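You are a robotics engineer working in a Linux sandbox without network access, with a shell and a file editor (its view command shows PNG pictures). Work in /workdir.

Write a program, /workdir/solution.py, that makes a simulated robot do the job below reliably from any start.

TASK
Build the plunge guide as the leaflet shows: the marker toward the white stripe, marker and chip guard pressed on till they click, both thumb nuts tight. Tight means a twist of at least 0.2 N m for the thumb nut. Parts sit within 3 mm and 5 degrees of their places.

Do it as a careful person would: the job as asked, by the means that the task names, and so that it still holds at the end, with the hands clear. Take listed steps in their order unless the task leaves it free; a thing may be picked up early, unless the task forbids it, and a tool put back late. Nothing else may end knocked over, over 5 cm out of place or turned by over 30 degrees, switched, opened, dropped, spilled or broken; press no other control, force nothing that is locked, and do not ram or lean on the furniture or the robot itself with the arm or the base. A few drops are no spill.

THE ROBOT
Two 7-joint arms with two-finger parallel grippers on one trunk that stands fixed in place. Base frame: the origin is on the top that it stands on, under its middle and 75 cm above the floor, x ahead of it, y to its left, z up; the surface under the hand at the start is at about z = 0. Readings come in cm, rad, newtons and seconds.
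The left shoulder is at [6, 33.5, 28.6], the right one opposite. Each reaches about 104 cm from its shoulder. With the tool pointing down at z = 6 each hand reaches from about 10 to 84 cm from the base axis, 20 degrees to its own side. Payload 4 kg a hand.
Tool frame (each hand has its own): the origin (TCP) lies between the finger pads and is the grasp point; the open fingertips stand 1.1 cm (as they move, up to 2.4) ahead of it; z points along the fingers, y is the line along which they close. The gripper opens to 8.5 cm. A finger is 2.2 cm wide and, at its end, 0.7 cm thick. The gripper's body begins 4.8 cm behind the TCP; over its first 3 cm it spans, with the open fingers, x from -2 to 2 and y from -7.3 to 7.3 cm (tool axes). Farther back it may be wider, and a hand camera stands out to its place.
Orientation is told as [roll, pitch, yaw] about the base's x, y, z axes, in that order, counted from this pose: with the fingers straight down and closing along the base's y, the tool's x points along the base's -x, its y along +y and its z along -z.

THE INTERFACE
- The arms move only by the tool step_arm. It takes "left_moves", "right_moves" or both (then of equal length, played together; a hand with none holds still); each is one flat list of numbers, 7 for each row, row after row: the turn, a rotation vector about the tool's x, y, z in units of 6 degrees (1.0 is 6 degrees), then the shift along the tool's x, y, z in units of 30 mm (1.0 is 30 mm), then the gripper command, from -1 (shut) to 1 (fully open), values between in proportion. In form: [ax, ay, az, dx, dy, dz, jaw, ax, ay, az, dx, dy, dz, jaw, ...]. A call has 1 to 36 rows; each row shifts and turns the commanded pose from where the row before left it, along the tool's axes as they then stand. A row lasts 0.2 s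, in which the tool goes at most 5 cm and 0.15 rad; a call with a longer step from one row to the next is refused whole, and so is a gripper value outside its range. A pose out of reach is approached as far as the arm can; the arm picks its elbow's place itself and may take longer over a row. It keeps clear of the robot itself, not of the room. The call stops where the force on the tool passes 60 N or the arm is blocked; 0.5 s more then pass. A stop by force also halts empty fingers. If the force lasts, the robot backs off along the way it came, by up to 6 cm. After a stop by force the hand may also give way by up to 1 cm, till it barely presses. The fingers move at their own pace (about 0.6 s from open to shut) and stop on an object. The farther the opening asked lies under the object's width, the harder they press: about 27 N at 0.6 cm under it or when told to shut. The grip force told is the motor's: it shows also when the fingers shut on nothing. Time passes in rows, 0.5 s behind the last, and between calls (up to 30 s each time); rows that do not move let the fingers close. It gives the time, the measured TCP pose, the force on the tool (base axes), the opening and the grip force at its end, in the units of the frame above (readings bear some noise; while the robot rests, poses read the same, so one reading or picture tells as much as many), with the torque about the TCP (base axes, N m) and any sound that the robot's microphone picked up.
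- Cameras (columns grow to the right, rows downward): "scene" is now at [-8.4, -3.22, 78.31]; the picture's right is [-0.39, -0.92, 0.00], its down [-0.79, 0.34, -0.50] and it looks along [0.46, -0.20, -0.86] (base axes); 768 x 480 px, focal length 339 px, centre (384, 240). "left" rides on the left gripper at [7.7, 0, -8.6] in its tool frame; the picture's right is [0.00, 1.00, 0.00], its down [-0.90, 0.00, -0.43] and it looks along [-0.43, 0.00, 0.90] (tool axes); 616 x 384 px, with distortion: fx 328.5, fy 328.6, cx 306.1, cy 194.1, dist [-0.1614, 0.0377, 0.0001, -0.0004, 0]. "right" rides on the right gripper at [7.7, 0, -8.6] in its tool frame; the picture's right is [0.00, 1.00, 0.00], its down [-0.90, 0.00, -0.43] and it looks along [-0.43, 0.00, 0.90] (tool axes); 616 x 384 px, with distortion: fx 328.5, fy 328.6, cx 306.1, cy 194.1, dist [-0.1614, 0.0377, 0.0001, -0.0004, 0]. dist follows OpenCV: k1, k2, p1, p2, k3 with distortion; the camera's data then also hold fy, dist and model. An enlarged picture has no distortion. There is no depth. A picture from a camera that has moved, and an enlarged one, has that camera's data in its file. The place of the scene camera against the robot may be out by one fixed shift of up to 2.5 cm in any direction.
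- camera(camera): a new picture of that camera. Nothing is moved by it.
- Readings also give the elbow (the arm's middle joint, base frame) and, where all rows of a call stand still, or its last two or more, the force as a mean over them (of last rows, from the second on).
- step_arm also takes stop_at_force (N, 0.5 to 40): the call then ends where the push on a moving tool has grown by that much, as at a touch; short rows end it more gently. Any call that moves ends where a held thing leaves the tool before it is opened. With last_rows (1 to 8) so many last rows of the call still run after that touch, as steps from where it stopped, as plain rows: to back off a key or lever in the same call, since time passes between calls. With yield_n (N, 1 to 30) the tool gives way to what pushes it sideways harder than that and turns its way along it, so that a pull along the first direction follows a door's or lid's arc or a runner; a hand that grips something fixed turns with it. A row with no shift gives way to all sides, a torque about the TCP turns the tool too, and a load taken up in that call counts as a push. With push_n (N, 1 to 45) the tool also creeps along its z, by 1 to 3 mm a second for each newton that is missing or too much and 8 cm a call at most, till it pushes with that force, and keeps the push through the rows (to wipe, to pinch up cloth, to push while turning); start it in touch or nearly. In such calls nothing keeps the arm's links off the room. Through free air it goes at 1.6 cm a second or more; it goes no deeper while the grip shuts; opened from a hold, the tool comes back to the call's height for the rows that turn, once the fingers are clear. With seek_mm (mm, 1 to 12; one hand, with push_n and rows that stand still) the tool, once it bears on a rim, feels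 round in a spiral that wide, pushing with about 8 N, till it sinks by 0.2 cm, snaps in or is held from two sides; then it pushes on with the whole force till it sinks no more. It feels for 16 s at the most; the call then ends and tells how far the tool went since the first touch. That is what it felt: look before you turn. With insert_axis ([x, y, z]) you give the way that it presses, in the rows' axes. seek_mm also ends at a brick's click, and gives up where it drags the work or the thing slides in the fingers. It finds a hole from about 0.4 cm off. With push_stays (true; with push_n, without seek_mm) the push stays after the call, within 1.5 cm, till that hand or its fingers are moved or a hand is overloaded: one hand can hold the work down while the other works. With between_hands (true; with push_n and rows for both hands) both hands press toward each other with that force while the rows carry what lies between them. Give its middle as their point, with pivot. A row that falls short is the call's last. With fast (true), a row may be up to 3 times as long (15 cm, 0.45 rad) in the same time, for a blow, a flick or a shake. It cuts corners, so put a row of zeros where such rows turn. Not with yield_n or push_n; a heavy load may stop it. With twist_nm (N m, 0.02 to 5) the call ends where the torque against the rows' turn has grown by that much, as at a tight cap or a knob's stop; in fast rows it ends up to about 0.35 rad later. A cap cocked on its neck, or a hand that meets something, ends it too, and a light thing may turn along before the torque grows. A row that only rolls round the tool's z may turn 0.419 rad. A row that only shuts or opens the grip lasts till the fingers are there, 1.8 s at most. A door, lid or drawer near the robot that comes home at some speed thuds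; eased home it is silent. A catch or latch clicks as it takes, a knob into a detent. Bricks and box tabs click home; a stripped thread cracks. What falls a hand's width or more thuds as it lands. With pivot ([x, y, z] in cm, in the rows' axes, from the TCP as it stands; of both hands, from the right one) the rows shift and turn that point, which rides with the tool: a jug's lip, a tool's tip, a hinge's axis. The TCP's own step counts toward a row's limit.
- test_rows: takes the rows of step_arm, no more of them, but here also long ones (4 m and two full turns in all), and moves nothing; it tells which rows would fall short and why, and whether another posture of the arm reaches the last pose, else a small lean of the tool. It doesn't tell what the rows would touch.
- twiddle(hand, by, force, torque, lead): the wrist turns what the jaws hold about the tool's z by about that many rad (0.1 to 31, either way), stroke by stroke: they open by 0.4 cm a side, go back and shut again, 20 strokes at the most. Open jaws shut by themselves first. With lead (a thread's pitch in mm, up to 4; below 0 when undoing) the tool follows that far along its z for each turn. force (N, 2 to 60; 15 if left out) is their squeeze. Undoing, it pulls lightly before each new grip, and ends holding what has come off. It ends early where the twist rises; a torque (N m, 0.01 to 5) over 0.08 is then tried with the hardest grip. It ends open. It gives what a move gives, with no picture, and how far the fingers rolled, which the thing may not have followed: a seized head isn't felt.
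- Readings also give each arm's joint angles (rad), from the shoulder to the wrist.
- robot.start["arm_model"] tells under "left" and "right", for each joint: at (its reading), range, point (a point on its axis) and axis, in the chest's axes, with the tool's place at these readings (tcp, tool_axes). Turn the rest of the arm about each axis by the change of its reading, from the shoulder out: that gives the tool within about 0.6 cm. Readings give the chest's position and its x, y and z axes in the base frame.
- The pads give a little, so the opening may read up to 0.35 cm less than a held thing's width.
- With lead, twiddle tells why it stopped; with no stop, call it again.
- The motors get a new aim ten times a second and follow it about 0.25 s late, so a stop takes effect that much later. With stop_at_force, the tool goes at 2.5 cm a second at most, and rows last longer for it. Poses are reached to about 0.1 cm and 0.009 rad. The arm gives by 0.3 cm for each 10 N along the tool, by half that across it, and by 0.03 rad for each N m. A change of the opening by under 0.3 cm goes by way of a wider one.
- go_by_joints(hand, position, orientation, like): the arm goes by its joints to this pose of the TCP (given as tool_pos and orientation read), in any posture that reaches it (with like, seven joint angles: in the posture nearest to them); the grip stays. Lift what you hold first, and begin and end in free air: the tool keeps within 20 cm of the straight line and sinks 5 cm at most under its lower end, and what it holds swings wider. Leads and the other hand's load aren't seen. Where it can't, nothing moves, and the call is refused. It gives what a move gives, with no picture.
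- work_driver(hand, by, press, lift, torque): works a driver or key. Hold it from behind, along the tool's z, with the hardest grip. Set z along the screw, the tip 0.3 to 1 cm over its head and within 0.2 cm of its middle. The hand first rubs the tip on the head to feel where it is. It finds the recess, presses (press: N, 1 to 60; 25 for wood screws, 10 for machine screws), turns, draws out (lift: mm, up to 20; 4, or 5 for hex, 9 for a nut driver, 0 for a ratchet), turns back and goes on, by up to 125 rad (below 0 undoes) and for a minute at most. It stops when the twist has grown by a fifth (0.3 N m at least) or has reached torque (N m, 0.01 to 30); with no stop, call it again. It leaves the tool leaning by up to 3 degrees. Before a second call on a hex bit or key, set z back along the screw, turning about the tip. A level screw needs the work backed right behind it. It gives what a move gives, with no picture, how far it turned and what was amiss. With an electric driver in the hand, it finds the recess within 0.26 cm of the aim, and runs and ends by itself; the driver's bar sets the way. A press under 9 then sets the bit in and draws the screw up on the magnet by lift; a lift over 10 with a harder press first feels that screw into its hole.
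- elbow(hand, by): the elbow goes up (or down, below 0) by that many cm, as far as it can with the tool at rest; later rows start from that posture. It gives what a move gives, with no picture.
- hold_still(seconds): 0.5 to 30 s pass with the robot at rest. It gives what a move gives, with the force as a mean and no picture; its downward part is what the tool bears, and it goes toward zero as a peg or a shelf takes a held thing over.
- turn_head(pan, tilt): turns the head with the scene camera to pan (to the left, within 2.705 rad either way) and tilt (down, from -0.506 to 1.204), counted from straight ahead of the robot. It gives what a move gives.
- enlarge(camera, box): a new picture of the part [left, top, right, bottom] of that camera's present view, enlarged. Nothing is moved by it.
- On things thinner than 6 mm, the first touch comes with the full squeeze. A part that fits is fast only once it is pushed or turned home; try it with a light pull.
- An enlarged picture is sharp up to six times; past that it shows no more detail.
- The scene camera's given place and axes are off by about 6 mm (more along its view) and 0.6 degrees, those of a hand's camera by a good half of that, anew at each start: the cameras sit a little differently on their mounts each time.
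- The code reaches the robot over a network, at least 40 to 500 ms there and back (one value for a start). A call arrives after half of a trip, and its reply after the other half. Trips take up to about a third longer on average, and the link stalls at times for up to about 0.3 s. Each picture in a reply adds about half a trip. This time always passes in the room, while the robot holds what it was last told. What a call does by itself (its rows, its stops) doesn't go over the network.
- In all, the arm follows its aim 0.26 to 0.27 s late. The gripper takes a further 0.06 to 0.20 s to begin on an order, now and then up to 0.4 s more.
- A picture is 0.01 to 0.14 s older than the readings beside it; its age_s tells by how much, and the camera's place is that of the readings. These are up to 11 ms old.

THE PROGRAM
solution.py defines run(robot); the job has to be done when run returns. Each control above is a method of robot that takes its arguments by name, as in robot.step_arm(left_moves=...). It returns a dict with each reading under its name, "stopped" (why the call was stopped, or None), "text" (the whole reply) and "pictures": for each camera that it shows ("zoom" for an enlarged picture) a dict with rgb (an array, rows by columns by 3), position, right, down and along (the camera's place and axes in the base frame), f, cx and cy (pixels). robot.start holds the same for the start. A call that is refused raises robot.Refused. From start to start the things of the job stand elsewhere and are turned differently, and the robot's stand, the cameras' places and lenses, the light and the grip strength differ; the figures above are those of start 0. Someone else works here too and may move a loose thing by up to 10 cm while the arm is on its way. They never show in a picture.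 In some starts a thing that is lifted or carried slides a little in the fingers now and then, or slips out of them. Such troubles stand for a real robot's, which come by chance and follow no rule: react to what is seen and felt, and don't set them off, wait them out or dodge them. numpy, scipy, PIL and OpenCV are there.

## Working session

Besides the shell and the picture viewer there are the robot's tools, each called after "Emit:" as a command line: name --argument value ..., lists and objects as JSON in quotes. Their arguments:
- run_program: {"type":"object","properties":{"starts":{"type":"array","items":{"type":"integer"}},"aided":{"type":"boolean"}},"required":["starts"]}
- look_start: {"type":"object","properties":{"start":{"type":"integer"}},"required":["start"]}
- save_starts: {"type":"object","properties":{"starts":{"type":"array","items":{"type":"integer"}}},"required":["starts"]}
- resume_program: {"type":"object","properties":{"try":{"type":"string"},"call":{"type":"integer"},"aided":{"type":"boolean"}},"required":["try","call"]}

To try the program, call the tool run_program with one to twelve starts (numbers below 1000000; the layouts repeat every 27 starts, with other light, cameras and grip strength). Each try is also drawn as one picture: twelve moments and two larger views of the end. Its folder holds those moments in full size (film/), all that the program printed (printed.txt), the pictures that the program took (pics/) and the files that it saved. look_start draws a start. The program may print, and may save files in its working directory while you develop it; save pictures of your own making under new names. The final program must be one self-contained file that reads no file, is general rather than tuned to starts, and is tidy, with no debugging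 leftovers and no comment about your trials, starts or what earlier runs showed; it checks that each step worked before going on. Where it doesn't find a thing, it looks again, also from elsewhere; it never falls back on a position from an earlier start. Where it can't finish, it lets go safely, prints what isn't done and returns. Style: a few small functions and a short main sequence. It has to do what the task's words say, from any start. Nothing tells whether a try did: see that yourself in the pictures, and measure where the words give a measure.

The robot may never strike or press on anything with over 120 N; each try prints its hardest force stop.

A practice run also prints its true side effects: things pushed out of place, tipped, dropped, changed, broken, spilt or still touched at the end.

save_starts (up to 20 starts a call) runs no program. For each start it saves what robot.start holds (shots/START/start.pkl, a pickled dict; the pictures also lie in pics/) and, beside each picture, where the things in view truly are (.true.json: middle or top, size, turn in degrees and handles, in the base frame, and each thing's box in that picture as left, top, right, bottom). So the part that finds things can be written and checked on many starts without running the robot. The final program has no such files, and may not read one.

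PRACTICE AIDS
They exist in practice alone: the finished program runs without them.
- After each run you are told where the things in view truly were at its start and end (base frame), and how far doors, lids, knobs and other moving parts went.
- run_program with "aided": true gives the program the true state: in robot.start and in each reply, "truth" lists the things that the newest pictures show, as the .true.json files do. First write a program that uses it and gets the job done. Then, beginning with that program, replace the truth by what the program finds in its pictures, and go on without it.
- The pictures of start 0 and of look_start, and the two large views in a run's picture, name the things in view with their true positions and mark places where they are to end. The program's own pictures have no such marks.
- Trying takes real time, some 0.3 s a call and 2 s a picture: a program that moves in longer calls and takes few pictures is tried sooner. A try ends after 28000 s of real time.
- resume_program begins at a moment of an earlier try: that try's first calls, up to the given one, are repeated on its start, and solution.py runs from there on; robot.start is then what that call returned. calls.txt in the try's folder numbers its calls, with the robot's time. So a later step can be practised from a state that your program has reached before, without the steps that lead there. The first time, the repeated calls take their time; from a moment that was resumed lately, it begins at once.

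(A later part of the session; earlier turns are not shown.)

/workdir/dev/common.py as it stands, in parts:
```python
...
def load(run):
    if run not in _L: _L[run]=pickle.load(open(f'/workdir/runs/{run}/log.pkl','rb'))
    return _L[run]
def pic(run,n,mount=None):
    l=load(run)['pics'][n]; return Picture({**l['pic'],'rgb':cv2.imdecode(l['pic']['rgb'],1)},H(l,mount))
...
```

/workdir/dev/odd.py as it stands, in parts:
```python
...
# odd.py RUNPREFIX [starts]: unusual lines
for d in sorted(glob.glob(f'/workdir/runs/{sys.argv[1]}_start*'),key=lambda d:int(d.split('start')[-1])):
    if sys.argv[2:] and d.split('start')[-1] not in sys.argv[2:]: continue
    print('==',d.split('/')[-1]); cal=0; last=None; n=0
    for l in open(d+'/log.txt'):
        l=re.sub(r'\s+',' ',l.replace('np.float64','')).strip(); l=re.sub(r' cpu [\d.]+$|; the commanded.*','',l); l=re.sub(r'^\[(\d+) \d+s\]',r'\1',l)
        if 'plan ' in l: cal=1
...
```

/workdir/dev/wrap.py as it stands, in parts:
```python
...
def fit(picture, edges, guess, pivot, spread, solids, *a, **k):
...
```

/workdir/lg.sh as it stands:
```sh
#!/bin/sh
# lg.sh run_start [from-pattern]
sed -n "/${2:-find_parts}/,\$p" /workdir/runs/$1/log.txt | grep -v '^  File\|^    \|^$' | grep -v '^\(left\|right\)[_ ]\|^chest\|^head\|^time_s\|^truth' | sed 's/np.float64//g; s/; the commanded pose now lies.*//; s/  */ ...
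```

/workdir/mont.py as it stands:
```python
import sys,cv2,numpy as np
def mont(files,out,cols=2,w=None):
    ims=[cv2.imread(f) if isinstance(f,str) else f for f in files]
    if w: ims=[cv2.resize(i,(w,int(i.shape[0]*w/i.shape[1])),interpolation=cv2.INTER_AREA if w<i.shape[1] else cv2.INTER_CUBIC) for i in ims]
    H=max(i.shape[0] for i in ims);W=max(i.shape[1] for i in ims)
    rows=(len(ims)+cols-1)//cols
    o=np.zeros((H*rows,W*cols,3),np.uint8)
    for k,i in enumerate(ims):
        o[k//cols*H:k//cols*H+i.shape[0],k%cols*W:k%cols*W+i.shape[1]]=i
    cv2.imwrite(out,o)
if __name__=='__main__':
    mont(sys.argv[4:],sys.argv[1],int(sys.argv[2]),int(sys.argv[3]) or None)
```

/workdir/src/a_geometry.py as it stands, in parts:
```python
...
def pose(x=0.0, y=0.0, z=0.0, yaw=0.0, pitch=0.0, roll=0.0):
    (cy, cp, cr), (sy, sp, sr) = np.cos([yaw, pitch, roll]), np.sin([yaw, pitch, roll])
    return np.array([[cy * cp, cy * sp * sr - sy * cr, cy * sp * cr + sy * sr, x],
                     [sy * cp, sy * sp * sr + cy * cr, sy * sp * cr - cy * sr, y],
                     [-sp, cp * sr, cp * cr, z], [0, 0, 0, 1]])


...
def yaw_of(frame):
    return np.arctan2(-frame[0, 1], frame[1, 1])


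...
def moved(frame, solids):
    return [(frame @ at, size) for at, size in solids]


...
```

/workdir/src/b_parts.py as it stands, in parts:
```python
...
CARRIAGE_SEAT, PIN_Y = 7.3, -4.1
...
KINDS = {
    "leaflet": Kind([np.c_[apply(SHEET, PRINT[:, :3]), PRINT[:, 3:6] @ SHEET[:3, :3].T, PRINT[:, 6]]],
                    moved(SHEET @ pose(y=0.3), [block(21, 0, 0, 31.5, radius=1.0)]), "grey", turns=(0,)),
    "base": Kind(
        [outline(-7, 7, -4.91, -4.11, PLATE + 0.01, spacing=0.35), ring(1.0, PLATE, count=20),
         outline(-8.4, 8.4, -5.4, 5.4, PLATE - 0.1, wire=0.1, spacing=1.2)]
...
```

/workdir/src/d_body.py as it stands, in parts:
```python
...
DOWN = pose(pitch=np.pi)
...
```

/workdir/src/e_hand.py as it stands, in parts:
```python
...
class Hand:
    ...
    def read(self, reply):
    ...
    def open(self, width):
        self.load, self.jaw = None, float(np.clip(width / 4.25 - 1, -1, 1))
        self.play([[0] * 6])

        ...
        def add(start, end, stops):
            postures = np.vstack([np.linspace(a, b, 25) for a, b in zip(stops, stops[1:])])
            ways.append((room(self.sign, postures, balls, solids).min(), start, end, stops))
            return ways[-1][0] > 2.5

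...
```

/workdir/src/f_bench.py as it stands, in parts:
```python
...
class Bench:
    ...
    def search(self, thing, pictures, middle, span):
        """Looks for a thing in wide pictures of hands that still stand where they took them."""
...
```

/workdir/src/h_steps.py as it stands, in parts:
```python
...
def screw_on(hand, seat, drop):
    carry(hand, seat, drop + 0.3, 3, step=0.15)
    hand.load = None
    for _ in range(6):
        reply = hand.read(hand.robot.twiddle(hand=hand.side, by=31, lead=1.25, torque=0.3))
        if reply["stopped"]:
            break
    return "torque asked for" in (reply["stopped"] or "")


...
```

```bash
cd /workdir; for s in 1 2 13; do echo == $s; ./lg.sh 013_start$s DROP 170 | grep -v 'step_arm stopped.*F$' | grep 'DROP\|plan\|RELEASE\|p[1-9][0-9]\|SLID\|Error' | awk '!s[substr($0,index($0,"]"))]++' | cut -c1-150 | head -44; done
```

```text
== 1
[54 120s] DROP drill bush [14.9 2.5 14.5]
[55 121s] RELEASE the drill bush slipped out
[66 131s] fit#33 drill bush r 0.51 at [12.37 13.85 1.35] p90 d [0. 0.11 0. ] [-0.4 -0. 0. ] true-off [ 4.18 11.26 0.05] tilt 72
[66 131s] fit#34 drill bush r 0.50 at [12.25 14.07 1.35] p90 d [ 0. 0. -0.03] [-1.6 0. 0. ] true-off [ 4.05 11.48 0.05] tilt 72
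[66 131s] fit#35 drill bush r 0.43 at [14.76 15.32 1.35] p90 d [ 0. 0.11 -0.03] [ 1.6 0. -0. ] true-off [ 4.15 11.31 0.05] tilt 72
[66 131s] fit#36 drill bush r 0.34 at [11.4 15.05 1.35] p90 d [0. 0.09 0.06] [ 2.1 0. -0. ] true-off [ 3.02 12.71 0.05] tilt 72
[67 131s] fit#37 drill bush l 0.55 at [10.69 3.79 0.84] p72 d [-0.01 -0.07 -0.02] [-1.4 0. 0.4] true-off [-0.02 0.31 -0.01] tilt 72
[67 131s] fit#38 drill bush l 0.39 at [7.88 3.29 0.84] p72 d [ 0. -0.01 0. ] [-0.9 0. 0.3] true-off [-0.24 0.35 -0.01] tilt 72
[67 131s] fit#39 drill bush l 0.48 at [8.47 4.59 1.35] p90 d [ 0. 0.01 -0.07] [-1.3 0. 0. ] true-off [-0.26 0.06 0.05] tilt 72
[67 131s] fit#40 drill bush l 0.53 at [7.34 5.51 0.84] p72 d [0.01 0.03 0.02] [-0.2 0. 0.1] true-off [-1.9 0.89 -0.01] tilt 72
[68 131s] fit#41 drill bush r 0.27 at [ 23.66 -22.32 0.84] p72 d [0.03 0.05 0.1 ] [-1. 0. 0.3] true-off [ 13.1 -26.26 -0.01] tilt 72
[68 131s] fit#42 drill bush r 0.40 at [ 24.51 -21.52 0.84] p72 d [-0. 0.12 -0.01] [ 1.9 0. -0.6] true-off [ 13.85 -25.22 -0.01] tilt 72
[68 131s] fit#43 drill bush r 0.32 at [ 25.23 -23.21 0.84] p72 d [ 0. -0.06 0.01] [-1.5 -0. 0.5] true-off [ 14.5 -26.43 -0.01] tilt 72
[68 131s] fit#44 drill bush r 0.21 at [ 25.44 -23.1 1.35] p90 d [ 0. 0.24 -0.1 ] [ 4.9 0. -0. ] true-off [ 14.64 -26.42 0.05] tilt 72
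[69 131s] fit#45 drill bush l 0.48 at [11.26 4.23 1.35] p90 d [ 0. -0.07 0.03] [-2.2 0. 0. ] true-off [0.59 0.35 0.05] tilt 72
[69 131s] fit#46 drill bush l 0.36 at [9.91 4.79 0.84] p72 d [ 0.01 -0.12 0.04] [-3.2 0. 1.1] true-off [ 0.36 0.17 -0.01] tilt 72
[69 131s] fit#47 drill bush l 0.41 at [10.14 4.77 0.84] p72 d [-0. 0.02 -0. ] [-0.2 0. 0.1] true-off [ 0.61 0.14 -0.01] tilt 72
[69 131s] fit#48 drill bush l 0.51 at [11.26 3.97 1.35] p90 d [ 0. -0. -0.02] [-2.3 0. 0. ] true-off [0.47 0.55 0.05] tilt 72
[70 131s] fit#49 drill bush l 0.35 at [18.21 13.02 1.35] p90 d [ 0. 0.09 -0.05] [ 3. 0. -0.] true-off [ 8.51 11.08 0.05] tilt 72
[70 131s] fit#50 drill bush l 0.39 at [18.18 12.96 1.35] p90 d [ 0. 0.25 -0.03] [ 1.9 0. -0. ] true-off [ 8.53 11.04 0.05] tilt 72
[70 131s] fit#51 drill bush l 0.35 at [17.99 15.83 1.35] p90 d [ 0. -0.06 0.03] [-2.7 0. 0. ] true-off [ 8.76 11.14 0.05] tilt 72
[70 131s] fit#52 drill bush l 0.18 at [17.67 16.49 1.35] p90 d [ 0. 0.23 -0. ] [ 0.2 0. -0. ] true-off [ 8.72 11.86 0.05] tilt 72
[71 131s] fit#53 drill bush l 0.65 at [10.73 3.61 0.84] p72 d [-0. 0.01 -0.01] [-1.1 0. 0.4] true-off [ 0.04 0.01 -0.01] tilt 72
[71 131s] fit#54 drill bush l 0.49 at [11.26 4.23 1.35] p90 d [ 0. -0.1 -0. ] [-2.5 0. 0. ] true-off [0.59 0.34 0.05] tilt 72
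[71 131s] fit#55 drill bush l 0.49 at [8.47 4.59 1.35] p90 d [ 0. 0.11 -0. ] [ 0.8 0. -0. ] true-off [-0.24 0.08 0.05] tilt 72
[71 131s] fit#56 drill bush l 0.33 at [8.78 2.12 0.84] p72 d [-0.02 0.1 -0.05] [ 1.4 0. -0.5] true-off [ 0.27 -0.2 -0.01] tilt 72
[71 131s] plan drill bush TROUBLE no hand can take the drill bush to its place
[71 131s] RELEASE no hand can take the drill bush to its place
[111 263s] RELEASE the drill bush can't be fitted
== 2
[72 151s] DROP drill bush [15.8 13.9 11.7]
[73 152s] RELEASE the drill bush slipped out
[84 162s] fit#44 drill bush r 0.70 at [ 6.95 19.9 0.84] p72 d [-0. -0.01 -0. ] [-1.8 0. 0.6] true-off [ 0.02 -0.36 -0.01] tilt 72
[84 162s] fit#45 drill bush r 0.71 at [ 6.97 19.93 0.84] p72 d [0. 0.02 0. ] [ 1.1 0. -0.4] true-off [ 0.02 -0.35 -0.01] tilt 72
[84 162s] fit#46 drill bush r 0.60 at [ 4.47 20.22 1.35] p90 d [ 0. 0.14 -0.03] [ 5.8 -0. -0. ] true-off [-0.36 0.02 0.05] tilt 72
[85 162s] fit#48 drill bush l 0.82 at [ 6.89 20.29 0.84] p72 d [ 0.01 -0.05 0.02] [-0.5 -0. 0.2] true-off [-0.04 0.04 -0.01] tilt 72
[85 162s] fit#49 drill bush l 0.81 at [ 6.88 20.29 0.84] p72 d [-0. 0.03 -0.01] [ 3.5 0. -1.2] true-off [-0.04 0.04 -0.01] tilt 72
[85 162s] fit#50 drill bush l 0.50 at [ 5.95 22.63 0.84] p72 d [ 0. -0.09 0.01] [ 0.1 0. -0. ] true-off [-0.72 0.45 -0.01] tilt 72
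[85 162s] fit#51 drill bush l 0.59 at [ 7.35 20.2 1.35] p90 d [0. 0.07 0.03] [ 1.3 0. -0. ] true-off [ 0.27 -0.15 0.05] tilt 72
[85 162s] plan drill bush done right 81 cost 3.8 via [36. -6.439 1.35 ] cpu 6.7
[90 202s] fit#52 drill bush r 0.93 at [ 6.95 20.17 0.84] p72 d [ 0.01 -0.02 0.02] [-0.3 0. 0.1] true-off [ 0.02 -0.09 -0.01] tilt 72
[95 208s] fit#53 drill bush r 0.81 at [ 7.02 20.15 0.84] p72 d [-0. -0.03 -0. ] [-1.7 0. 0.6] true-off [-0.04 -0.04 -0.01] tilt 72
[95 208s] fit#54 drill bush r 0.82 at [ 6.95 20.21 0.75] p70 d [ 0.12 -0. 0.06] [-0. -1.6 -0. ] true-off [-0.1 0.01 -0.07] tilt 72
[100 223s] fit#55 drill bush r 0.82 at [36.14 -6.56 4.32] p88 d [0.05 0. 0.02] [ 0.1 -0.5 -0. ] true-off [ 0.04 -0.06 -0.03] tilt 90
[100 223s] fit#56 drill bush r 0.83 at [36.14 -6.57 4.3 ] p88 d [-0.05 0.01 -0.05] [ 0.1 -0.4 -0. ] true-off [ 0.04 -0.07 -0.05] tilt 90
[105 231s] plan drill bush done left 50 cost 9.5 via [36. -7.839 0. ] cpu 0.9
[109 240s] fit#57 drill bush l 0.95 at [35.21 -6.54 1.35] p90 d [ 0. -0.44 0. ] [-8.7 0. 0. ] true-off [-0.02 -0.14 0.05] tilt 90
[114 246s] fit#58 drill bush l 0.94 at [35.31 -6.65 1.35] p90 d [ 0. 0.04 -0.01] [ 1. -0. -0.] true-off [ 0.05 -0.25 0.05] tilt 90
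[114 246s] fit#59 drill bush l 0.94 at [35.31 -6.53 1.31] p90 d [ 0.04 0. -0.12] [-0. 0.1 -0. ] true-off [ 0.06 -0.13 0.01] tilt 90
[119 260s] SLID [ 0.23 0. -0.06] [ 0. -4.5 0. ]
[124 267s] plan drill bush done left 0 cost 2.4 via None cpu 0.6
[145 299s] plan chip guard done right 0 cost 1.2 via None cpu 0.1
[156 319s] DROP chip guard [10.5 11.8 16. ]
[157 320s] RELEASE the chip guard slipped out
[168 329s] fit#76 chip guard r 0.61 at [11.71 15.39 2.45] p90 d [ 0. -0.03 0.03] [ 0.2 0. -0. ] true-off [ 0.38 -0.99 0.75] tilt 180
[168 329s] fit#77 chip guard r 0.68 at [11.81 15.46 2.45] p90 d [ 0. 0.01 -0. ] [-0.9 0. 0. ] true-off [ 0.38 -0.98 0.75] tilt 180
[168 329s] fit#78 chip guard r 0.61 at [ 9.79 18.17 2.45] p90 d [ 0. 0. -0.04] [-0.6 0. 0. ] true-off [ 0.4 -1. 0.75] tilt 180
[190 367s] plan spring done right 0 cost 1.3 via None cpu 0.2
[199 379s] RELEASE the spring slipped out
[210 389s] fit#92 spring l 0.57 at [26.81 14.34 1.12] p90 d [0. 0.08 0.09] [ 0.9 0. -0. ] true-off [ 0.45 0.35 -0.08] tilt 90
[210 389s] fit#94 spring l 0.37 at [22.95 11.35 1.12] p90 d [ 0. -0. -0.06] [-0. 0. 0.] true-off [ 0.94 0.72 -0.08] tilt 90
[210 389s] fit#95 spring l 0.42 at [26.52 14.73 1.12] p90 d [ 0. 0.25 -0.01] [ 2.7 -0. -0. ] true-off [ 0.35 0.51 -0.08] tilt 90
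[211 389s] fit#96 spring l 0.84 at [26.24 13.92 1.12] p90 d [ 0. -0.01 -0.08] [ 0.5 0. -0. ] true-off [-0.11 -0.09 -0.08] tilt 90
[211 389s] fit#97 spring l 0.79 at [21.93 10.5 1.12] p90 d [ 0. -0.01 0.1 ] [-0.9 0. 0. ] true-off [-0.11 -0.1 -0.08] tilt 90
[211 389s] fit#98 spring l 0.79 at [21.93 10.5 1.12] p90 d [0. 0.1 0.08] [ 1.7 0. -0. ] true-off [-0.11 -0.09 -0.08] tilt 90
[211 389s] plan spring done right 90 cost 1.8 via [20. 15.576 1.12 ] cpu 3.7
[216 408s] fit#100 spring r 0.76 at [26.41 13.95 1.12] p90 d [0. 0.01 0. ] [ 0.5 0. -0. ] true-off [ 0.04 -0.04 -0.08] tilt 90
[221 414s] fit#101 spring r 0.78 at [26.51 14.1 1.12] p90 d [ 0. -0.06 0.02] [-0. 0. 0.] true-off [ 0.04 0.01 -0.08] tilt 90
[221 414s] fit#102 spring r 0.77 at [26.47 14.14 1.2 ] p90 d [-0.08 -0.05 0. ] [-0. -0. -0.1] true-off [0.01 0.04 0. ] tilt 90
[234 430s] fit#106 spring r 0.61 at [22.54 6.99 1.12] p90 d [0. 0.06 0.03] [ 1.7 0. -0. ] true-off [ 0.18 -0.74 0.02] tilt 90
[234 430s] fit#107 spring r 0.56 at [18.16 10.31 1.12] p90 d [ 0. -0.01 -0.07] [-1. 0. 0.] true-off [-0.24 -1.15 0.02] tilt 90
[234 430s] fit#108 spring r 0.54 at [20.92 5.47 1.12] p90 d [0. 0.11 0.01] [ 1.1 0. -0. ] true-off [-0.52 -1.42 0.02] tilt 90
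[235 430s] fit#110 spring r 0.79 at [17.59 10.29 1.12] p90 d [ 0. -0.06 0.08] [-0.4 0. 0. ] true-off [-0.06 -0.25 0.02] tilt 90
[235 430s] fit#111 spring r 0.47 at [15.86 9.63 1.12] p90 d [ 0. 0.03 -0.01] [-0.1 0. 0. ] true-off [-1.78 1.55 0.02] tilt 90
== 13
[55 121s] DROP drill bush [15.3 13.4 11.7]
[56 123s] RELEASE the drill bush slipped out
[67 133s] fit#33 drill bush r 0.30 at [31.54 35.12 1.35] p90 d [ 0. -0.14 -0.01] [ 1.5 0. -0. ] true-off [21.43 25.23 -0.05] tilt 180
[67 133s] fit#34 drill bush r 0.30 at [32.98 35.71 0.84] p72 d [0. 0.01 0. ] [ 0.9 0. -0.3] true-off [20.59 24.72 -0.11] tilt 180
[67 133s] fit#35 drill bush r 0.36 at [34.15 35.16 0.84] p72 d [-0. 0.13 -0. ] [-1.9 0. 0.6] true-off [21.32 25.2 -0.11] tilt 180
[67 133s] fit#36 drill bush r 0.25 at [31.15 33.06 1.35] p90 d [ 0. -0.01 0. ] [ 0.3 0. -0. ] true-off [20.46 24.2 -0.05] tilt 180
[68 133s] fit#37 drill bush l 0.18 at [ 26.57 -17.48 0.84] p72 d [-0.02 -0.23 -0.06] [ 0.7 0. -0.2] true-off [ 13.77 -27.73 -0.11] tilt 180
[68 133s] fit#38 drill bush l 0.34 at [ 26.89 -17.01 1.35] p90 d [0. 0.1 0.03] [-0.7 0. 0. ] true-off [ 14.05 -27.44 -0.05] tilt 180
[68 133s] fit#39 drill bush l 0.23 at [ 26.85 -17.02 1.35] p90 d [0. 0.09 0.11] [ 1.4 -0. -0. ] true-off [ 13.99 -27.36 -0.05] tilt 180
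[68 133s] fit#40 drill bush l 0.26 at [ 26.98 -17.4 1.35] p90 d [0. 0.01 0.05] [ 5.7 0. -0. ] true-off [ 14.22 -28.02 -0.05] tilt 180
[69 133s] fit#41 drill bush l 0.37 at [26.35 24.66 1.35] p90 d [0. 0.06 0.07] [ 9.9 0. -0. ] true-off [15.09 13.28 -0.05] tilt 180
[69 133s] fit#42 drill bush l 0.25 at [26.27 24.69 1.35] p90 d [0. 0.18 0.05] [ 4.9 0. -0. ] true-off [15.17 13.34 -0.05] tilt 180
[69 133s] fit#43 drill bush l 0.29 at [27. 21.94 1.35] p90 d [ 0. 0.22 -0.03] [ 0.8 0. -0. ] true-off [14.97 13.24 -0.05] tilt 180
[69 133s] fit#44 drill bush l 0.21 at [27.89 24.33 0.84] p72 d [-0. -0.16 -0.01] [-1.8 -0. 0.6] true-off [15.13 13.91 -0.11] tilt 180
[70 133s] fit#45 drill bush r 0.30 at [31.17 32.83 0.84] p72 d [0. 0.14 0.01] [-1.8 -0. 0.6] true-off [20.76 23.58 -0.11] tilt 180
[70 133s] fit#46 drill bush r 0.20 at [34.43 34.47 1.35] p90 d [ 0. 0.12 -0.05] [ 1.9 -0. -0. ] true-off [21.53 24.48 -0.05] tilt 180
[70 133s] fit#47 drill bush r 0.26 at [34.34 35.04 0.84] p72 d [ 0.01 -0.16 0.02] [-3.6 0. 1.2] true-off [21.6 24.59 -0.11] tilt 180
[70 133s] fit#48 drill bush r 0.21 at [31.43 31.85 1.35] p90 d [ 0. -0.23 -0.01] [-2.4 0. 0. ] true-off [21.18 22.48 -0.05] tilt 180
[71 133s] fit#49 drill bush r 0.41 at [ 25.09 -26.52 1.35] p90 d [ 0. -0.06 0.01] [ 0.6 0. -0. ] true-off [ 14.55 -37.53 -0.05] tilt 180
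[71 133s] fit#50 drill bush r 0.23 at [ 26.25 -27.42 1.35] p90 d [0. 0.11 0.04] [ 0.8 0. -0. ] true-off [ 13.73 -36.46 -0.05] tilt 180
[71 133s] fit#51 drill bush r 0.26 at [ 24.08 -25.66 1.35] p90 d [ 0. -0.2 -0.05] [ 0.3 0. -0. ] true-off [ 13.64 -36.58 -0.05] tilt 180
[72 133s] fit#53 drill bush l 0.38 at [-8.18 47.72 0.84] p72 d [ 0.01 -0.14 0.02] [-0.2 0. 0.1] true-off [-19.66 39.05 -0.11] tilt 180
[72 133s] fit#54 drill bush l 0.36 at [-10.15 46.81 1.35] p90 d [ 0. 0.12 -0.02] [ 1.8 0. -0. ] true-off [-21.18 38.13 -0.05] tilt 180
[72 133s] fit#55 drill bush l 0.30 at [-8.6 49.3 1.35] p90 d [0. 0.01 0.03] [-0.6 0. 0. ] true-off [-20.47 37.95 -0.05] tilt 180
[72 133s] fit#56 drill bush l 0.33 at [-8.52 50.1 1.35] p90 d [ 0. -0.04 -0. ] [-0.9 -0. 0. ] true-off [-19.89 38.71 -0.05] tilt 180
[80 172s] fit#60 drill bush l 0.67 at [11.43 10.06 2.8 ] p180 d [-0. 0.03 0. ] [0. 0. 0.] true-off [-0.07 0.06 0. ] tilt 180
[80 172s] fit#61 drill bush l 0.55 at [10.64 8.94 1.35] p90 d [0. 0.03 0.03] [-0.3 0. 0. ] true-off [-0.06 0.09 -0.05] tilt 180
[80 172s] fit#63 drill bush l 0.45 at [10.93 11.48 0.84] p72 d [ 0. -0.02 0.01] [ 2.3 0. -0.8] true-off [ 0.18 0.38 -0.11] tilt 180
[81 172s] fit#64 drill bush r 0.62 at [11.49 10.01 2.8 ] p180 d [-0.03 -0.01 0. ] [0. 0. 0.] true-off [-0.01 0.01 0. ] tilt 180
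[81 172s] fit#65 drill bush r 0.46 at [11. 8.58 0.84] p72 d [ 0.01 -0.01 0.02] [ 1.8 0. -0.6] true-off [ 0.26 -0.33 -0.11] tilt 180
[81 172s] fit#67 drill bush r 0.50 at [10.77 11.09 1.35] p90 d [ 0. 0.01 -0.02] [-0.4 -0. 0. ] true-off [ 0.07 -0.06 -0.05] tilt 180
[82 172s] fit#68 drill bush r 0.32 at [ 25.57 -26.91 1.35] p90 d [ 0. -0.2 0.01] [ 1.1 0. -0. ] true-off [ 13.93 -38.31 -0.05] tilt 180
[82 172s] fit#69 drill bush r 0.36 at [ 25.63 -26.91 1.35] p90 d [ 0. -0.07 0.01] [ 4.2 0. -0. ] true-off [ 14.03 -38.31 -0.05] tilt 180
[82 172s] fit#70 drill bush r 0.36 at [ 26.05 -27.86 1.35] p90 d [ 0. -0.11 0.05] [-6.3 0. 0. ] true-off [ 13.42 -37.03 -0.05] tilt 180
[82 172s] fit#71 drill bush r 0.31 at [ 25.7 -29.71 1.35] p90 d [ 0. -0.15 -0.02] [-1.3 0. 0. ] true-off [ 14.2 -38.31 -0.05] tilt 180
[83 172s] fit#73 drill bush r 0.43 at [11.36 8.33 0.84] p72 d [ 0.02 -0.08 0.05] [-1.1 0. 0.4] true-off [ 0.64 -0.59 -0.11] tilt 180
[83 172s] fit#74 drill bush r 0.41 at [13.31 9.49 0.84] p72 d [0.02 0.09 0.06] [ 3.7 0. -1.2] true-off [ 0.48 -0.51 -0.11] tilt 180
[83 172s] fit#75 drill bush r 0.45 at [10.86 8.51 1.35] p90 d [ 0. -0.07 -0.07] [-0.4 0. 0. ] true-off [ 0.51 -0.69 -0.05] tilt 180
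[84 172s] fit#76 drill bush l 0.50 at [22.82 1.06 1.35] p90 d [ 0. 0.1 -0.01] [-0.5 -0. 0. ] true-off [12.69 -9.2 -0.05] tilt 180
[84 172s] fit#77 drill bush l 0.39 at [25.53 -0.09 1.35] p90 d [ 0. 0.03 -0. ] [ 3. 0. -0.] true-off [12.66 -9.82 -0.05] tilt 180
[84 172s] fit#79 drill bush l 0.30 at [24.65 1.12 1.35] p90 d [ 0. 0.09 -0.01] [ 2.8 0. -0. ] true-off [ 13.2 -10.28 -0.05] tilt 180
[85 172s] fit#80 drill bush l 0.07 at [29.66 34.38 1.35] p90 d [ 0. -0.22 -0.04] [ 2.8 0. -0. ] true-off [19.56 24.39 -0.05] tilt 180
[85 172s] fit#81 drill bush l 0.25 at [32.6 35.58 1.35] p90 d [ 0. -0.03 0.03] [-6.6 -0. 0. ] true-off [19.7 25.5 -0.05] tilt 180
[85 172s] fit#82 drill bush l 0.18 at [32.19 34.39 1.35] p90 d [ 0. -0.1 0.04] [-0.1 0. 0. ] true-off [19.93 25.57 -0.05] tilt 180
```

```bash
cd /workdir; cat > dev/story.py <<'E'
import sys,re,glob
# story.py RUNPREFIX [starts]: drops, plans and troubles; a fit only where it is the last before a plan or a take
for d in sorted(glob.glob(f'/workdir/runs/{sys.argv[1]}_start*'),key=lambda d:int(d.split('start')[-1])):
    if sys.argv[2:] and d.split('start')[-1] not in sys.argv[2:]: continue
    print('==',d.split('/')[-1]); best=None; seen=set(); odd=False
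    for l in open(d+'/log.txt'):
        l=re.sub(r'\s+',' ',l.replace('np.float64','')).strip(); l=re.sub(r' cpu [\d.]+$|; the commanded.*','',l); l=re.sub(r'^\[(\d+) \d+s\]',r'\1',l)
        m=re.search(r'fit#(\d+) (.*?) [lr] ([\d.]+) at (\[.*?\]) (p\d+).*?(true-off.*)?$',l)
        if m:
            if m[2] not in('base','stand') and (best is None or float(m[3])>best[0]): best=(float(m[3]),f'#{m[1]} {m[2]} {m[3]} {m[4]} {m[5]} {m[6]}')
            continue
        if 'find_parts done' in l:
            if odd and best and best[1].split(' ',1)[1][:22] not in seen: print('      found',best[1]); seen.add(best[1].split(' ',1)[1][:22])
        elif re.search('RELEASE|DROP|Error|REFUSED|press |False|limit|END|NOTE',l) or (odd and re.search('plan .* done|SLID',l)) or ('> ' in l and 'stopped' in l and not l.endswith('F') and 'torque asked' not in l):
            odd|='RELEASE' in l
            if l.split(' ',1)[1] not in seen or 'no hand' not in l: print('  ',l[:150])
            seen.add(l.split(' ',1)[1])
        elif 'inspect' in l and 'done' in l: odd=False
        best=None
E
python3 dev/story.py 013; grep -n 'snap' runs/013_start2/log.txt | cut -c1-100; grep 'chip guard' runs/013_start2/log.txt | tail -8 | cut -c1-170
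```

```text
== 013_start1
   54 DROP drill bush [14.9 2.5 14.5]
   55 RELEASE the drill bush slipped out
      found #53 drill bush 0.65 [10.73 3.61 0.84] p72 true-off [ 0.04 0.01 -0.01] tilt 72
   71 RELEASE no hand can take the drill bush to its place
   111 RELEASE the drill bush can't be fitted
   113 END real 375
== 013_start2
   49 RELEASE the fingers missed the drill bush
      found #34 drill bush 0.97 [13.21 17.96 0. ] p0 true-off [-0.09 -0.24 0. ] tilt 0
   61 plan drill bush done right 0 cost 2.4 via None
   72 DROP drill bush [15.8 13.9 11.7]
   73 RELEASE the drill bush slipped out
      found #48 drill bush 0.82 [ 6.89 20.29 0.84] p72 true-off [-0.04 0.04 -0.01] tilt 72
   85 plan drill bush done right 81 cost 3.8 via [36. -6.439 1.35 ]
   105 plan drill bush done left 50 cost 9.5 via [36. -7.839 0. ]
   119 SLID [ 0.23 0. -0.06] [ 0. -4.5 0. ]
   124 plan drill bush done left 0 cost 2.4 via None
   156 DROP chip guard [10.5 11.8 16. ]
   157 RELEASE the chip guard slipped out
      found #75 chip guard 0.94 [10.28 17.52 0. ] p0 true-off [-0.12 -0.28 0. ] tilt 180
   168 plan chip guard done right 0 cost 1.2 via None
   199 RELEASE the spring slipped out
      found #96 spring 0.84 [26.24 13.92 1.12] p90 true-off [-0.11 -0.09 -0.08] tilt 90
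   211 plan spring done right 90 cost 1.8 via [20. 15.576 1.12 ]
   223 > go_by_joints stopped (right hand): the held thing left the tool
   223 RELEASE the spring slipped out
      found #110 spring 0.79 [17.59 10.29 1.12] p90 true-off [-0.06 -0.25 0.02] tilt 90
   235 RELEASE no hand can take the spring to its place
   270 RELEASE the spring can't be fitted
   272 END real 675
== 013_start13
   55 DROP drill bush [15.3 13.4 11.7]
   56 RELEASE the drill bush slipped out
      found #60 drill bush 0.67 [11.43 10.06 2.8 ] p180 true-off [-0.07 0.06 0. ] tilt 180
   85 plan drill bush done left 130 cost 13.2 via [34.99 -4.118 1.35 ]
   105 plan drill bush done left 50 cost 8.8 via [34. -5.108 0. ]
   121 plan drill bush done right 0 cost 2.4 via None
   156 DROP chip guard [28.1 29.8 13.1]
   157 RELEASE the chip guard slipped out
      found #107 chip guard 0.92 [28.64 25.94 0. ] p0 true-off [0.04 0.04 0. ] tilt 0
   168 plan chip guard done right 0 cost 1.2 via None
   200 RELEASE the right arm has no free way
   216 plan spring done right 20 cost 3.5 via None
   252 DROP spring [25.6 23.1 8.1]
   253 RELEASE the spring slipped out
      found #137 spring 0.89 [31.54 20.27 1.12] p90 true-off [ 0.07 0.09 -0.08] tilt 90
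   264 plan spring done right 90 cost 2.0 via [34. -4.506 1.12 ]
   283 plan spring done left 50 cost 9.2 via [34. -5.081 0. ]
   301 plan spring done right 0 cost 1.3 via None
   339 DROP carriage [16.6 -4.3 9. ]
   340 RELEASE the carriage slipped out
      found #164 carriage 0.91 [16.43 -4.64 0. ] p0 true-off [-0.07 0.1 0. ] tilt 0 yaw -0.5
   351 plan carriage done left 10 cost 1.4 via None
   385 DROP marker [ 25.2 -27.6 8. ]
   386 RELEASE the marker slipped out
      found #182 marker 0.97 [ 25.12 -27.6 0. ] p0 true-off [-0.08 0.1 -0.02] tilt 0
   399 plan marker done left 0 cost 1.0 via None
   434 DROP bearing [20.8 33.1 16.1]
   435 RELEASE the bearing slipped out
      found #226 bearing 0.98 [ 8.57 22.13 0. ] p0 true-off [-0.03 0.03 0. ] tilt 0
   459 plan bearing done right 10 cost 5.6 via None
   473 REFUSED go_by_joints it found no way there; nothing moved
   481 > step_arm the right tool went since the first touch: [0.31, -0.29, -0.44] | stopped in row 5 (right hand): it sank and bears again, or is held fr
   481 press right done 12 z 13.52
   481 lower right done False off [ 0.3 -0.33 0.48] (0,)
   486 SLID [-0.41 -0. 0.24] [ 0. 16.7 -0.1]
   490 > step_arm the right tool went since the first touch: [-0.05, -0.08, -0.81] | stopped in row 5 (right hand): it sank and bears again, or is held f
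   490 press right done 12 z 12.90
   507 DROP spindle [32.3 29.5 14. ]
   508 RELEASE the spindle slipped out
      found #265 spindle 0.68 [29.58 28.82 0.42] p86 true-off [-0.06 0.08 -0.06] tilt 85
   524 RELEASE no hand can take the spindle to its place
   564 RELEASE the spindle can't be fitted
   566 END real 1553
124:[185 362s]   > step_arm heard: snap
[172 341s]   fit#79 chip guard r 0.94 at [10.4  17.74  0.  ] p0 d [-0.01 -0.02  0.  ] [0. 0. 0.] true-off [-0.   -0.06  0.  ] tilt 180
[177 346s]   fit#80 chip guard r 0.94 at [10.42 17.74  0.  ] p0 d [-0.01  0.02  0.  ] [0. 0. 0.] true-off [ 0.02 -0.06  0.  ] tilt 180
[177 346s]   fit#81 chip guard r 0.95 at [10.43 17.76  0.04] p1 d [-0.02  0.    0.04] [-0.  -0.6  0. ] true-off [ 0.03 -0.02  0.04] tilt 180
[177 346s] take right chip guard done w 4.93 q [ 1.5  0.8  0.   1.6 -0.   0.7  0.2] cpu 0.7
[182 356s]   fit#83 chip guard r 0.99 at [23.45 -1.76  6.15] p0 d [-0.03 -0.    0.01] [ 0.  1. -0.] true-off [-0.04  0.03  0.05] tilt 180
[182 356s]   fit#84 chip guard r 0.99 at [23.45 -1.76  6.15] p0 d [-0.03 -0.    0.01] [ 0.  1. -0.] true-off [-0.04  0.03  0.05] tilt 180
[190 367s]   fit#85 chip guard r 0.90 at [23.48 -1.7   1.91] p0 d [-0.05 -0.02  0.11] [0. 0. 0.] true-off [-0.02  0.    0.11] tilt 180
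[190 367s] inspect right chip guard done w 5.76 q [ 1.2  0.3  0.1  1.8 -0.   1.  -0.9] cpu 0.4
```

```bash
cd /workdir; cat > /tmp/t.py <<'E'
exec(open('/workdir/dev/common.py').read())
for run,a,b,s in (('013_start2',196,199,'right'),('013_start2',218,223,'right'),('013_start13',196,203,'right')):
    for i,(n,k,r) in list(enumerate(load(run)['calls']))[a-1:b]:
        print(i+1,n,{x:y for x,y in k.items() if x not in('like','position','orientation')},r.get('time_s'),r.get(s+'_tool_pos'),r.get(s+'_orientation'),r.get(s+'_grip_width'),r.get(s+'_gripper_force'),r.get('stopped'))
E
python3 /tmp/t.py; awk -F'[][ ]' '$2>=190 && $2<=203' runs/013_start13/log.txt | cut -c1-170;  awk -F'[][ ]' '$2>=459 && $2<=496' runs/013_start13/log.txt | cut -c1-200
```

```text
196 step_arm {'right_moves': 1} 376.4 [27.26, 14.87, 6.5] [-0.003, 0.002, -2.093] 3.88 0.0 None
197 step_arm {'right_moves': 1} 377.5 [27.26, 14.87, 6.51] [-0.003, 0.002, -2.093] 2.33 40.3 None
198 enlarge {'camera': 'right', 'box': [194, 158, 427, 303]} None None None None None None
199 step_arm {'right_moves': 5} 379.4 [27.23, 14.72, 14.56] [-0.004, 0.002, -2.091] 0.0 31.4 None
218 step_arm {'right_moves': 8, 'stop_at_force': 6} 411.4 [24.23, 12.59, 2.31] [-0.002, -0.002, -0.906] 6.76 0.0 None
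219 step_arm {'right_moves': 1} 412.1 [24.34, 12.29, 2.42] [0.007, 0.004, -0.906] 6.76 0.1 None
220 step_arm {'right_moves': 1} 413.8 [24.34, 12.3, 2.43] [0.007, 0.004, -0.913] 5.46 40.8 None
221 enlarge {'camera': 'right', 'box': [222, 202, 403, 314]} None None None None None None
222 step_arm {'right_moves': 5} 415.8 [24.3, 12.46, 10.41] [0.007, 0.004, -0.913] 5.46 40.4 None
223 go_by_joints {'hand': 'right'} 421.0 [21.36, 16.7, 6.89] [0.005, 0.002, -2.487] 0.0 30.8 stopped (right hand): the held thing left the tool; the commanded pose is now the measured one
196 step_arm {'right_moves': 5, 'stop_at_force': 6} 417.8 [15.3, 29.22, 6.88] [-0.002, -0.342, 3.134] 3.86 0.0 None
197 step_arm {'right_moves': 1} 418.8 [15.05, 29.24, 6.71] [0.001, -0.353, -3.139] 3.86 0.0 None
198 step_arm {'right_moves': 1} 420.1 [15.05, 29.25, 6.74] [0.0, -0.353, -3.139] 2.33 23.0 None
199 enlarge {'camera': 'right', 'box': [167, 122, 438, 291]} None None None None None None
200 step_arm {'right_moves': 5} 422.4 [15.11, 29.23, 14.78] [0.001, -0.351, -3.139] 2.33 22.8 None
201 step_arm {'right_moves': 5} 425.9 [15.17, 29.11, 22.8] [0.001, -0.351, -3.139] 2.33 23.1 None
202 step_arm {'right_moves': 6} 428.2 [15.04, 29.37, 9.89] [-0.003, -0.356, -3.138] 2.33 22.9 None
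203 enlarge {'camera': 'right', 'box': [166, 122, 437, 291]} None None None None None None
[191 408s]   fit#117 chip guard r 0.98 at [24.22 10.91  1.83] p0 d [-0.05 -0.02  0.03] [ 0.  0. -0.] true-off [0.02 0.11 0.03] tilt 0
[191 408s] inspect right chip guard done w 5.73 q [ 1.1  0.6 -0.   1.2  0.   1.3  0.3] cpu 0.4
[191 408s] plan spring done right 20 cost 3.5 via None cpu 0.3
[194 414s]   fit#118 spring r 0.95 at [14.55 29.21  0.  ] p0 d [ 0.06 -0.02  0.  ] [0. 0. 0.] true-off [ 0.15  0.01 -0.05] tilt 0
[199 420s]   fit#119 spring r 0.87 at [14.56 29.27  0.  ] p0 d [0.04 0.   0.  ] [0. 0. 0.] true-off [ 0.16  0.07 -0.05] tilt 1
[199 420s]   fit#120 spring r 0.92 at [14.64 29.26  0.12] p1 d [-0.08  0.01  0.12] [ 0.1 -0.8  0. ] true-off [0.28 0.06 0.07] tilt 1
[199 420s] take right spring done w 2.33 q [1.3 1.1 0.  0.9 0.3 1.3 1.1] cpu 0.6
[200 422s] put right TROUBLE the right arm has no free way
[200 422s] RELEASE the right arm has no free way
[203 428s]   fit#121 spring r 0.88 at [14.58 29.39  3.3 ] p2 d [0.01 0.   0.07] [ 0.1 -0.9  0. ] true-off [0.27 0.09 0.15] tilt 0
[203 428s]   fit#122 spring r 0.91 at [14.31 29.39  3.27] p4 d [-0.01  0.   -0.02] [ 0.1  1.5 -0. ] true-off [0.11 0.09 0.11] tilt 0
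[459 900s]   fit#226 bearing l 0.98 at [ 8.57 22.13  0.  ] p0 d [ 0.01 -0.01  0.  ] [ 0.  0. -0.] true-off [-0.03  0.03  0.  ] tilt 0
[459 900s]   fit#227 bearing l 0.55 at [ 8.56 22.13  2.4 ] p180 d [ 0.01 -0.01  0.  ] [0. 0. 0.] true-off [-0.04  0.03  0.  ] tilt 0
[459 900s]   fit#228 bearing l 0.51 at [ 8.24 23.    1.6 ] p90 d [ 0.    0.05 -0.03] [ 2.5  0.  -0. ] true-off [0.45 0.01 0.4 ] tilt 0
[459 900s]   fit#229 bearing l 0.40 at [ 7.78 21.55  1.6 ] p90 d [ 0.   -0.02 -0.02] [ 0.  0. -0.] true-off [0.15 0.15 0.4 ] tilt 0
[459 900s] find_parts done  cpu 46.8
[459 900s] plan bearing done right 10 cost 5.6 via None cpu 0.4
[465 932s]   fit#230 bearing r 0.97 at [ 8.63 22.1   0.  ] p0 d [ 0.01 -0.01  0.  ] [0. 0. 0.] true-off [ 0.03 -0.    0.  ] tilt 0
[470 939s]   fit#231 bearing r 1.00 at [ 8.64 22.12  0.  ] p0 d [ 0.   -0.03  0.  ] [0. 0. 0.] true-off [0.04 0.02 0.  ] tilt 0
[470 939s]   fit#232 bearing r 1.00 at [ 8.62 22.14 -0.01] p0 d [ 0.03 -0.   -0.01] [-0.  -0.4  0. ] true-off [ 0.03  0.03 -0.01] tilt 0
[470 939s] take right bearing done w 3.16 q [1.4 0.8 0.  1.6 0.2 0.7 2. ] cpu 0.7
[473 944s] REFUSED go_by_joints it found no way there; nothing moved
[475 952s]   fit#233 base r 0.99 at [24.2  10.86  0.  ] p0 d [0.01 0.01 0.  ] [ 0.  0. -0.] true-off [-0.    0.06  0.  ] tilt 0 yaw 0.3
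[477 954s]   fit#234 bearing r 0.99 at [24.22 10.78 13.25] p1 d [-0.  0.  0.] [ 0.   0.1 -0. ] true-off [ 0.01 -0.01 -0.05] tilt 0
[477 954s]   fit#235 bearing r 0.99 at [24.22 10.78 13.25] p1 d [-0.  0.  0.] [ 0.   0.1 -0. ] true-off [ 0.01 -0.01 -0.05] tilt 0
[480 959s]   > step_arm stopped in row 7 (right hand): F; the commanded pose now lies on the row's line, as far along as the tool got
[481 974s]   > step_arm the right tool went since the first touch: [0.31, -0.29, -0.44] | stopped in row 5 (right hand): it sank and bears again, or is held from two sides; the commanded pose is now t
[481 974s] press right done 12 z 13.52 cpu 0.0
[481 974s] lower right done False off [ 0.3  -0.33  0.48] (0,) cpu 0.0
[484 978s]   fit#236 base r 0.98 at [24.21 10.91  0.  ] p0 d [0.01 0.01 0.  ] [ 0.  0. -0.] true-off [0.01 0.11 0.  ] tilt 0 yaw 0.3
[486 980s]   fit#237 bearing r 0.47 at [23.84 11.03 13.47] p2 d [-0.09 -0.    0.15] [-0.   1.9 -0. ] true-off [ 0.07  0.01 -0.13] tilt 17
[486 980s]   fit#238 bearing r 0.97 at [23.61 11.25 13.56] p16 d [-0.23 -0.    0.07] [ 0.1  5.2 -0. ] true-off [ 0.06  0.02 -0.09] tilt 17
[486 980s] SLID [-0.41 -0.    0.24] [ 0.  16.7 -0.1]
[489 986s]   > step_arm stopped in row 7 (right hand): F; the commanded pose now lies on the row's line, as far along as the tool got
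[490 989s]   > step_arm the right tool went since the first touch: [-0.05, -0.08, -0.81] | stopped in row 5 (right hand): it sank and bears again, or is held from two sides; the commanded pose is now 
[490 989s] press right done 12 z 12.90 cpu 0.0
[490 989s] lower right done True off [ 0.07 -0.18  0.2 ] (0,) cpu 0.0
[493 994s] put right done w 4.07 q [ 1.2  0.7  0.4  1.3 -0.6  1.5 -0.7] cpu 2.1
[495 995s]   fit#239 bearing r 1.00 at [24.18 10.91  9.12] p0 d [-0.01 -0.03  0.02] [ 0.  0. -0.] true-off [-0.02  0.11  0.02] tilt 0
[495 995s] inspect right bearing done w 4.07 q [ 1.2  0.7  0.4  1.3 -0.6  1.5 -0.7] cpu 0.4
[495 995s] plan spindle done left 0 cost 0.7 via None cpu 0.1
```

```bash
cd /workdir; cat > /tmp/t.py <<'E'
exec(open('/workdir/dev/common.py').read())
for run in ['012_start%d'%n for n in (0,1,2,4,9,10,13)]+['013_start13']:
    F=load(run)['fits']; names=[f['name'] for f in F]; on=False; out=[]
    for i,f in enumerate(F):
        if f['name']=='carriage' and f['T'][2,3]>7 and f['T'][2,3]<8: on=True
        if on and f['name']=='base':
            p=pic(run,f['pics'][0],f['mount']); seat=f['T']@pose(z=CARRIAGE_SEAT)
            T,sh=fit(p,KINDS['carriage'].edges,seat,seat,(0.15,0.15,0.0,0.02,0,0),f['solids']+moved(seat,KINDS['carriage'].solids))
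            d=inv(seat)@T; out.append(f"{names[i+1][:4] if i+1<len(F) else ''} {sh:.2f} {d[0,3]:+.2f},{d[1,3]:+.2f} {np.degrees(yaw_of(d)):+.1f}")
    print(run,' | '.join(out[:4]))
E
python3 /tmp/t.py
```

```text
012_start0 mark 0.92 -0.01,-0.02 +0.1 | bear 0.66 +0.01,+0.04 +0.0 | spin 0.85 +0.04,+0.02 -0.0 | brid 0.81 -0.00,-0.01 -0.1
012_start1 mark 0.80 +0.02,-0.01 +0.2 | bear 0.76 +0.03,+0.01 +0.1 | spin 0.76 +0.03,+0.03 -0.0 | brid 0.45 +0.06,-0.01 +0.3
012_start2 mark 0.77 -0.02,+0.01 -0.0
012_start4 mark 0.54 -0.02,-0.01 -0.1 | bear 0.75 +0.01,+0.00 -0.0 | spin 0.67 +0.01,-0.01 -0.1 | brid 0.76 +0.02,-0.00 -0.2
012_start9 mark 0.81 -0.02,-0.00 +0.0
012_start10 mark 0.90 -0.01,+0.02 -0.0 | bear 0.78 -0.00,+0.03 +0.0 | spin 0.73 -0.01,+0.05 -0.1 | brid 0.17 +0.09,+0.07 -0.6
012_start13 mark 0.88 -0.03,+0.02 +0.1 | bear 0.80 +0.02,+0.02 +0.1 | spin 0.70 +0.01,+0.01 +0.0 | brid 0.83 +0.01,+0.01 +0.0
013_start13 carr 0.17 -0.03,+0.06 -0.3 | mark 0.89 -0.00,-0.03 +0.0 | mark 0.80 -0.01,-0.02 -0.0 | bear 0.91 +0.01,+0.01 -0.0
```

```bash
cd /workdir; cat > /tmp/t.py <<'E'
exec(open('/workdir/dev/common.py').read())
run='013_start13'; D=load(run); F=D['fits']
def at(r,s='right'): return pose(*r[s+'_tool_pos'],*r[s+'_orientation'][::-1])@DOWN
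C=D['calls']; held=inv(at(C[468][2]))@F[231]['T']
print(F[233]['T'][:3,3])
for i in range(473,492):
    n,k,r=C[i]
    if 'right_tool_pos' in r: T=at(r)@held; print(i+1,n,k if n=='step_arm' else '',T[:3,3],np.degrees(np.arccos(T[2,2])).round(1),r['right_ft_force'],np.round(r['right_joint angles'],2))
E
python3 /tmp/t.py
```

```text
[24.2   10.863  0.   ]
474 step_arm {'right_moves': 5} [23.899 10.775 21.96 ] 0.2 [-0.4, 0.1, -0.3] [ 0.99  0.53 -0.48  1.38  0.38  1.39  0.91]
476 step_arm {'right_moves': 4} [24.248 10.686 13.281] 0.3 [0.5, -0.4, -0.9] [ 1.    0.62 -0.45  1.54  0.44  1.17  0.83]
478 step_arm {'right_moves': 4, 'stop_at_force': 6} [24.214 11.02  11.292] 0.4 [-1.1, -1.1, -1.1] [ 1.01  0.65 -0.44  1.55  0.45  1.13  0.81]
479 step_arm {'right_moves': 2, 'stop_at_force': 6} [24.3   10.964 10.689] 0.4 [-0.5, -0.5, -1.1] [ 1.    0.65 -0.44  1.57  0.45  1.1   0.82]
480 step_arm {'right_moves': 9, 'stop_at_force': 10} [24.25  10.984 10.149] 0.4 [-0.8, -0.2, -0.2] [ 1.    0.66 -0.44  1.57  0.46  1.09  0.81]
481 step_arm {'right_moves': 5, 'push_n': 12, 'insert_axis': [0.15833089983631166, 0.0029621538805907764, 0.9873816647079343], 'seek_mm': 3} [24.498 10.537  9.584] 1.2 [-0.7, 0.3, 0.9] [ 1.    0.68 -0.44  1.56  0.46  1.11  0.81]
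482 step_arm {'right_moves': 5} [24.736 10.646 17.534] 1.3 [1.0, -0.1, -0.6] [ 0.98  0.59 -0.47  1.44  0.4   1.31  0.89]
483 step_arm {'right_moves': 3} [24.116 10.696 22.14 ] 0.2 [-0.1, 0.2, -0.5] [ 0.98  0.53 -0.49  1.38  0.39  1.4   0.9 ]
485 step_arm {'right_moves': 4} [23.913 10.86  13.289] 0.3 [0.2, 0.5, -1.0] [ 0.99  0.62 -0.46  1.53  0.44  1.17  0.83]
487 step_arm {'right_moves': 5, 'stop_at_force': 6} [24.66  10.802 11.149] 16.8 [-0.1, -1.1, -0.6] [ 1.24  0.76 -0.34  1.41  0.6   1.36  0.66]
488 step_arm {'right_moves': 2, 'stop_at_force': 6} [24.612 10.59  10.59 ] 16.4 [1.9, -0.5, 0.7] [ 1.23  0.77 -0.34  1.43  0.6   1.35  0.64]
489 step_arm {'right_moves': 10, 'stop_at_force': 10} [24.641 10.462  9.977] 16.7 [0.5, -1.3, 1.6] [ 1.24  0.78 -0.34  1.43  0.6   1.34  0.64]
490 step_arm {'right_moves': 5, 'push_n': 12, 'insert_axis': [0.4412579557401947, 0.008076313737273176, 0.8973439639583037], 'seek_mm': 3} [24.619 10.421  9.186] 16.7 [0.2, 0.5, 0.7] [ 1.24  0.79 -0.34  1.44  0.6   1.32  0.62]
491 step_arm {'right_moves': 1} [24.619 10.421  9.166] 16.7 [-0.3, -0.3, 0.1] [ 1.24  0.79 -0.34  1.44  0.6   1.32  0.62]
492 step_arm {'right_moves': 4} [24.609 10.401 12.236] 16.7 [-0.4, -0.5, -0.4] [ 1.23  0.74 -0.35  1.41  0.59  1.39  0.65]
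```

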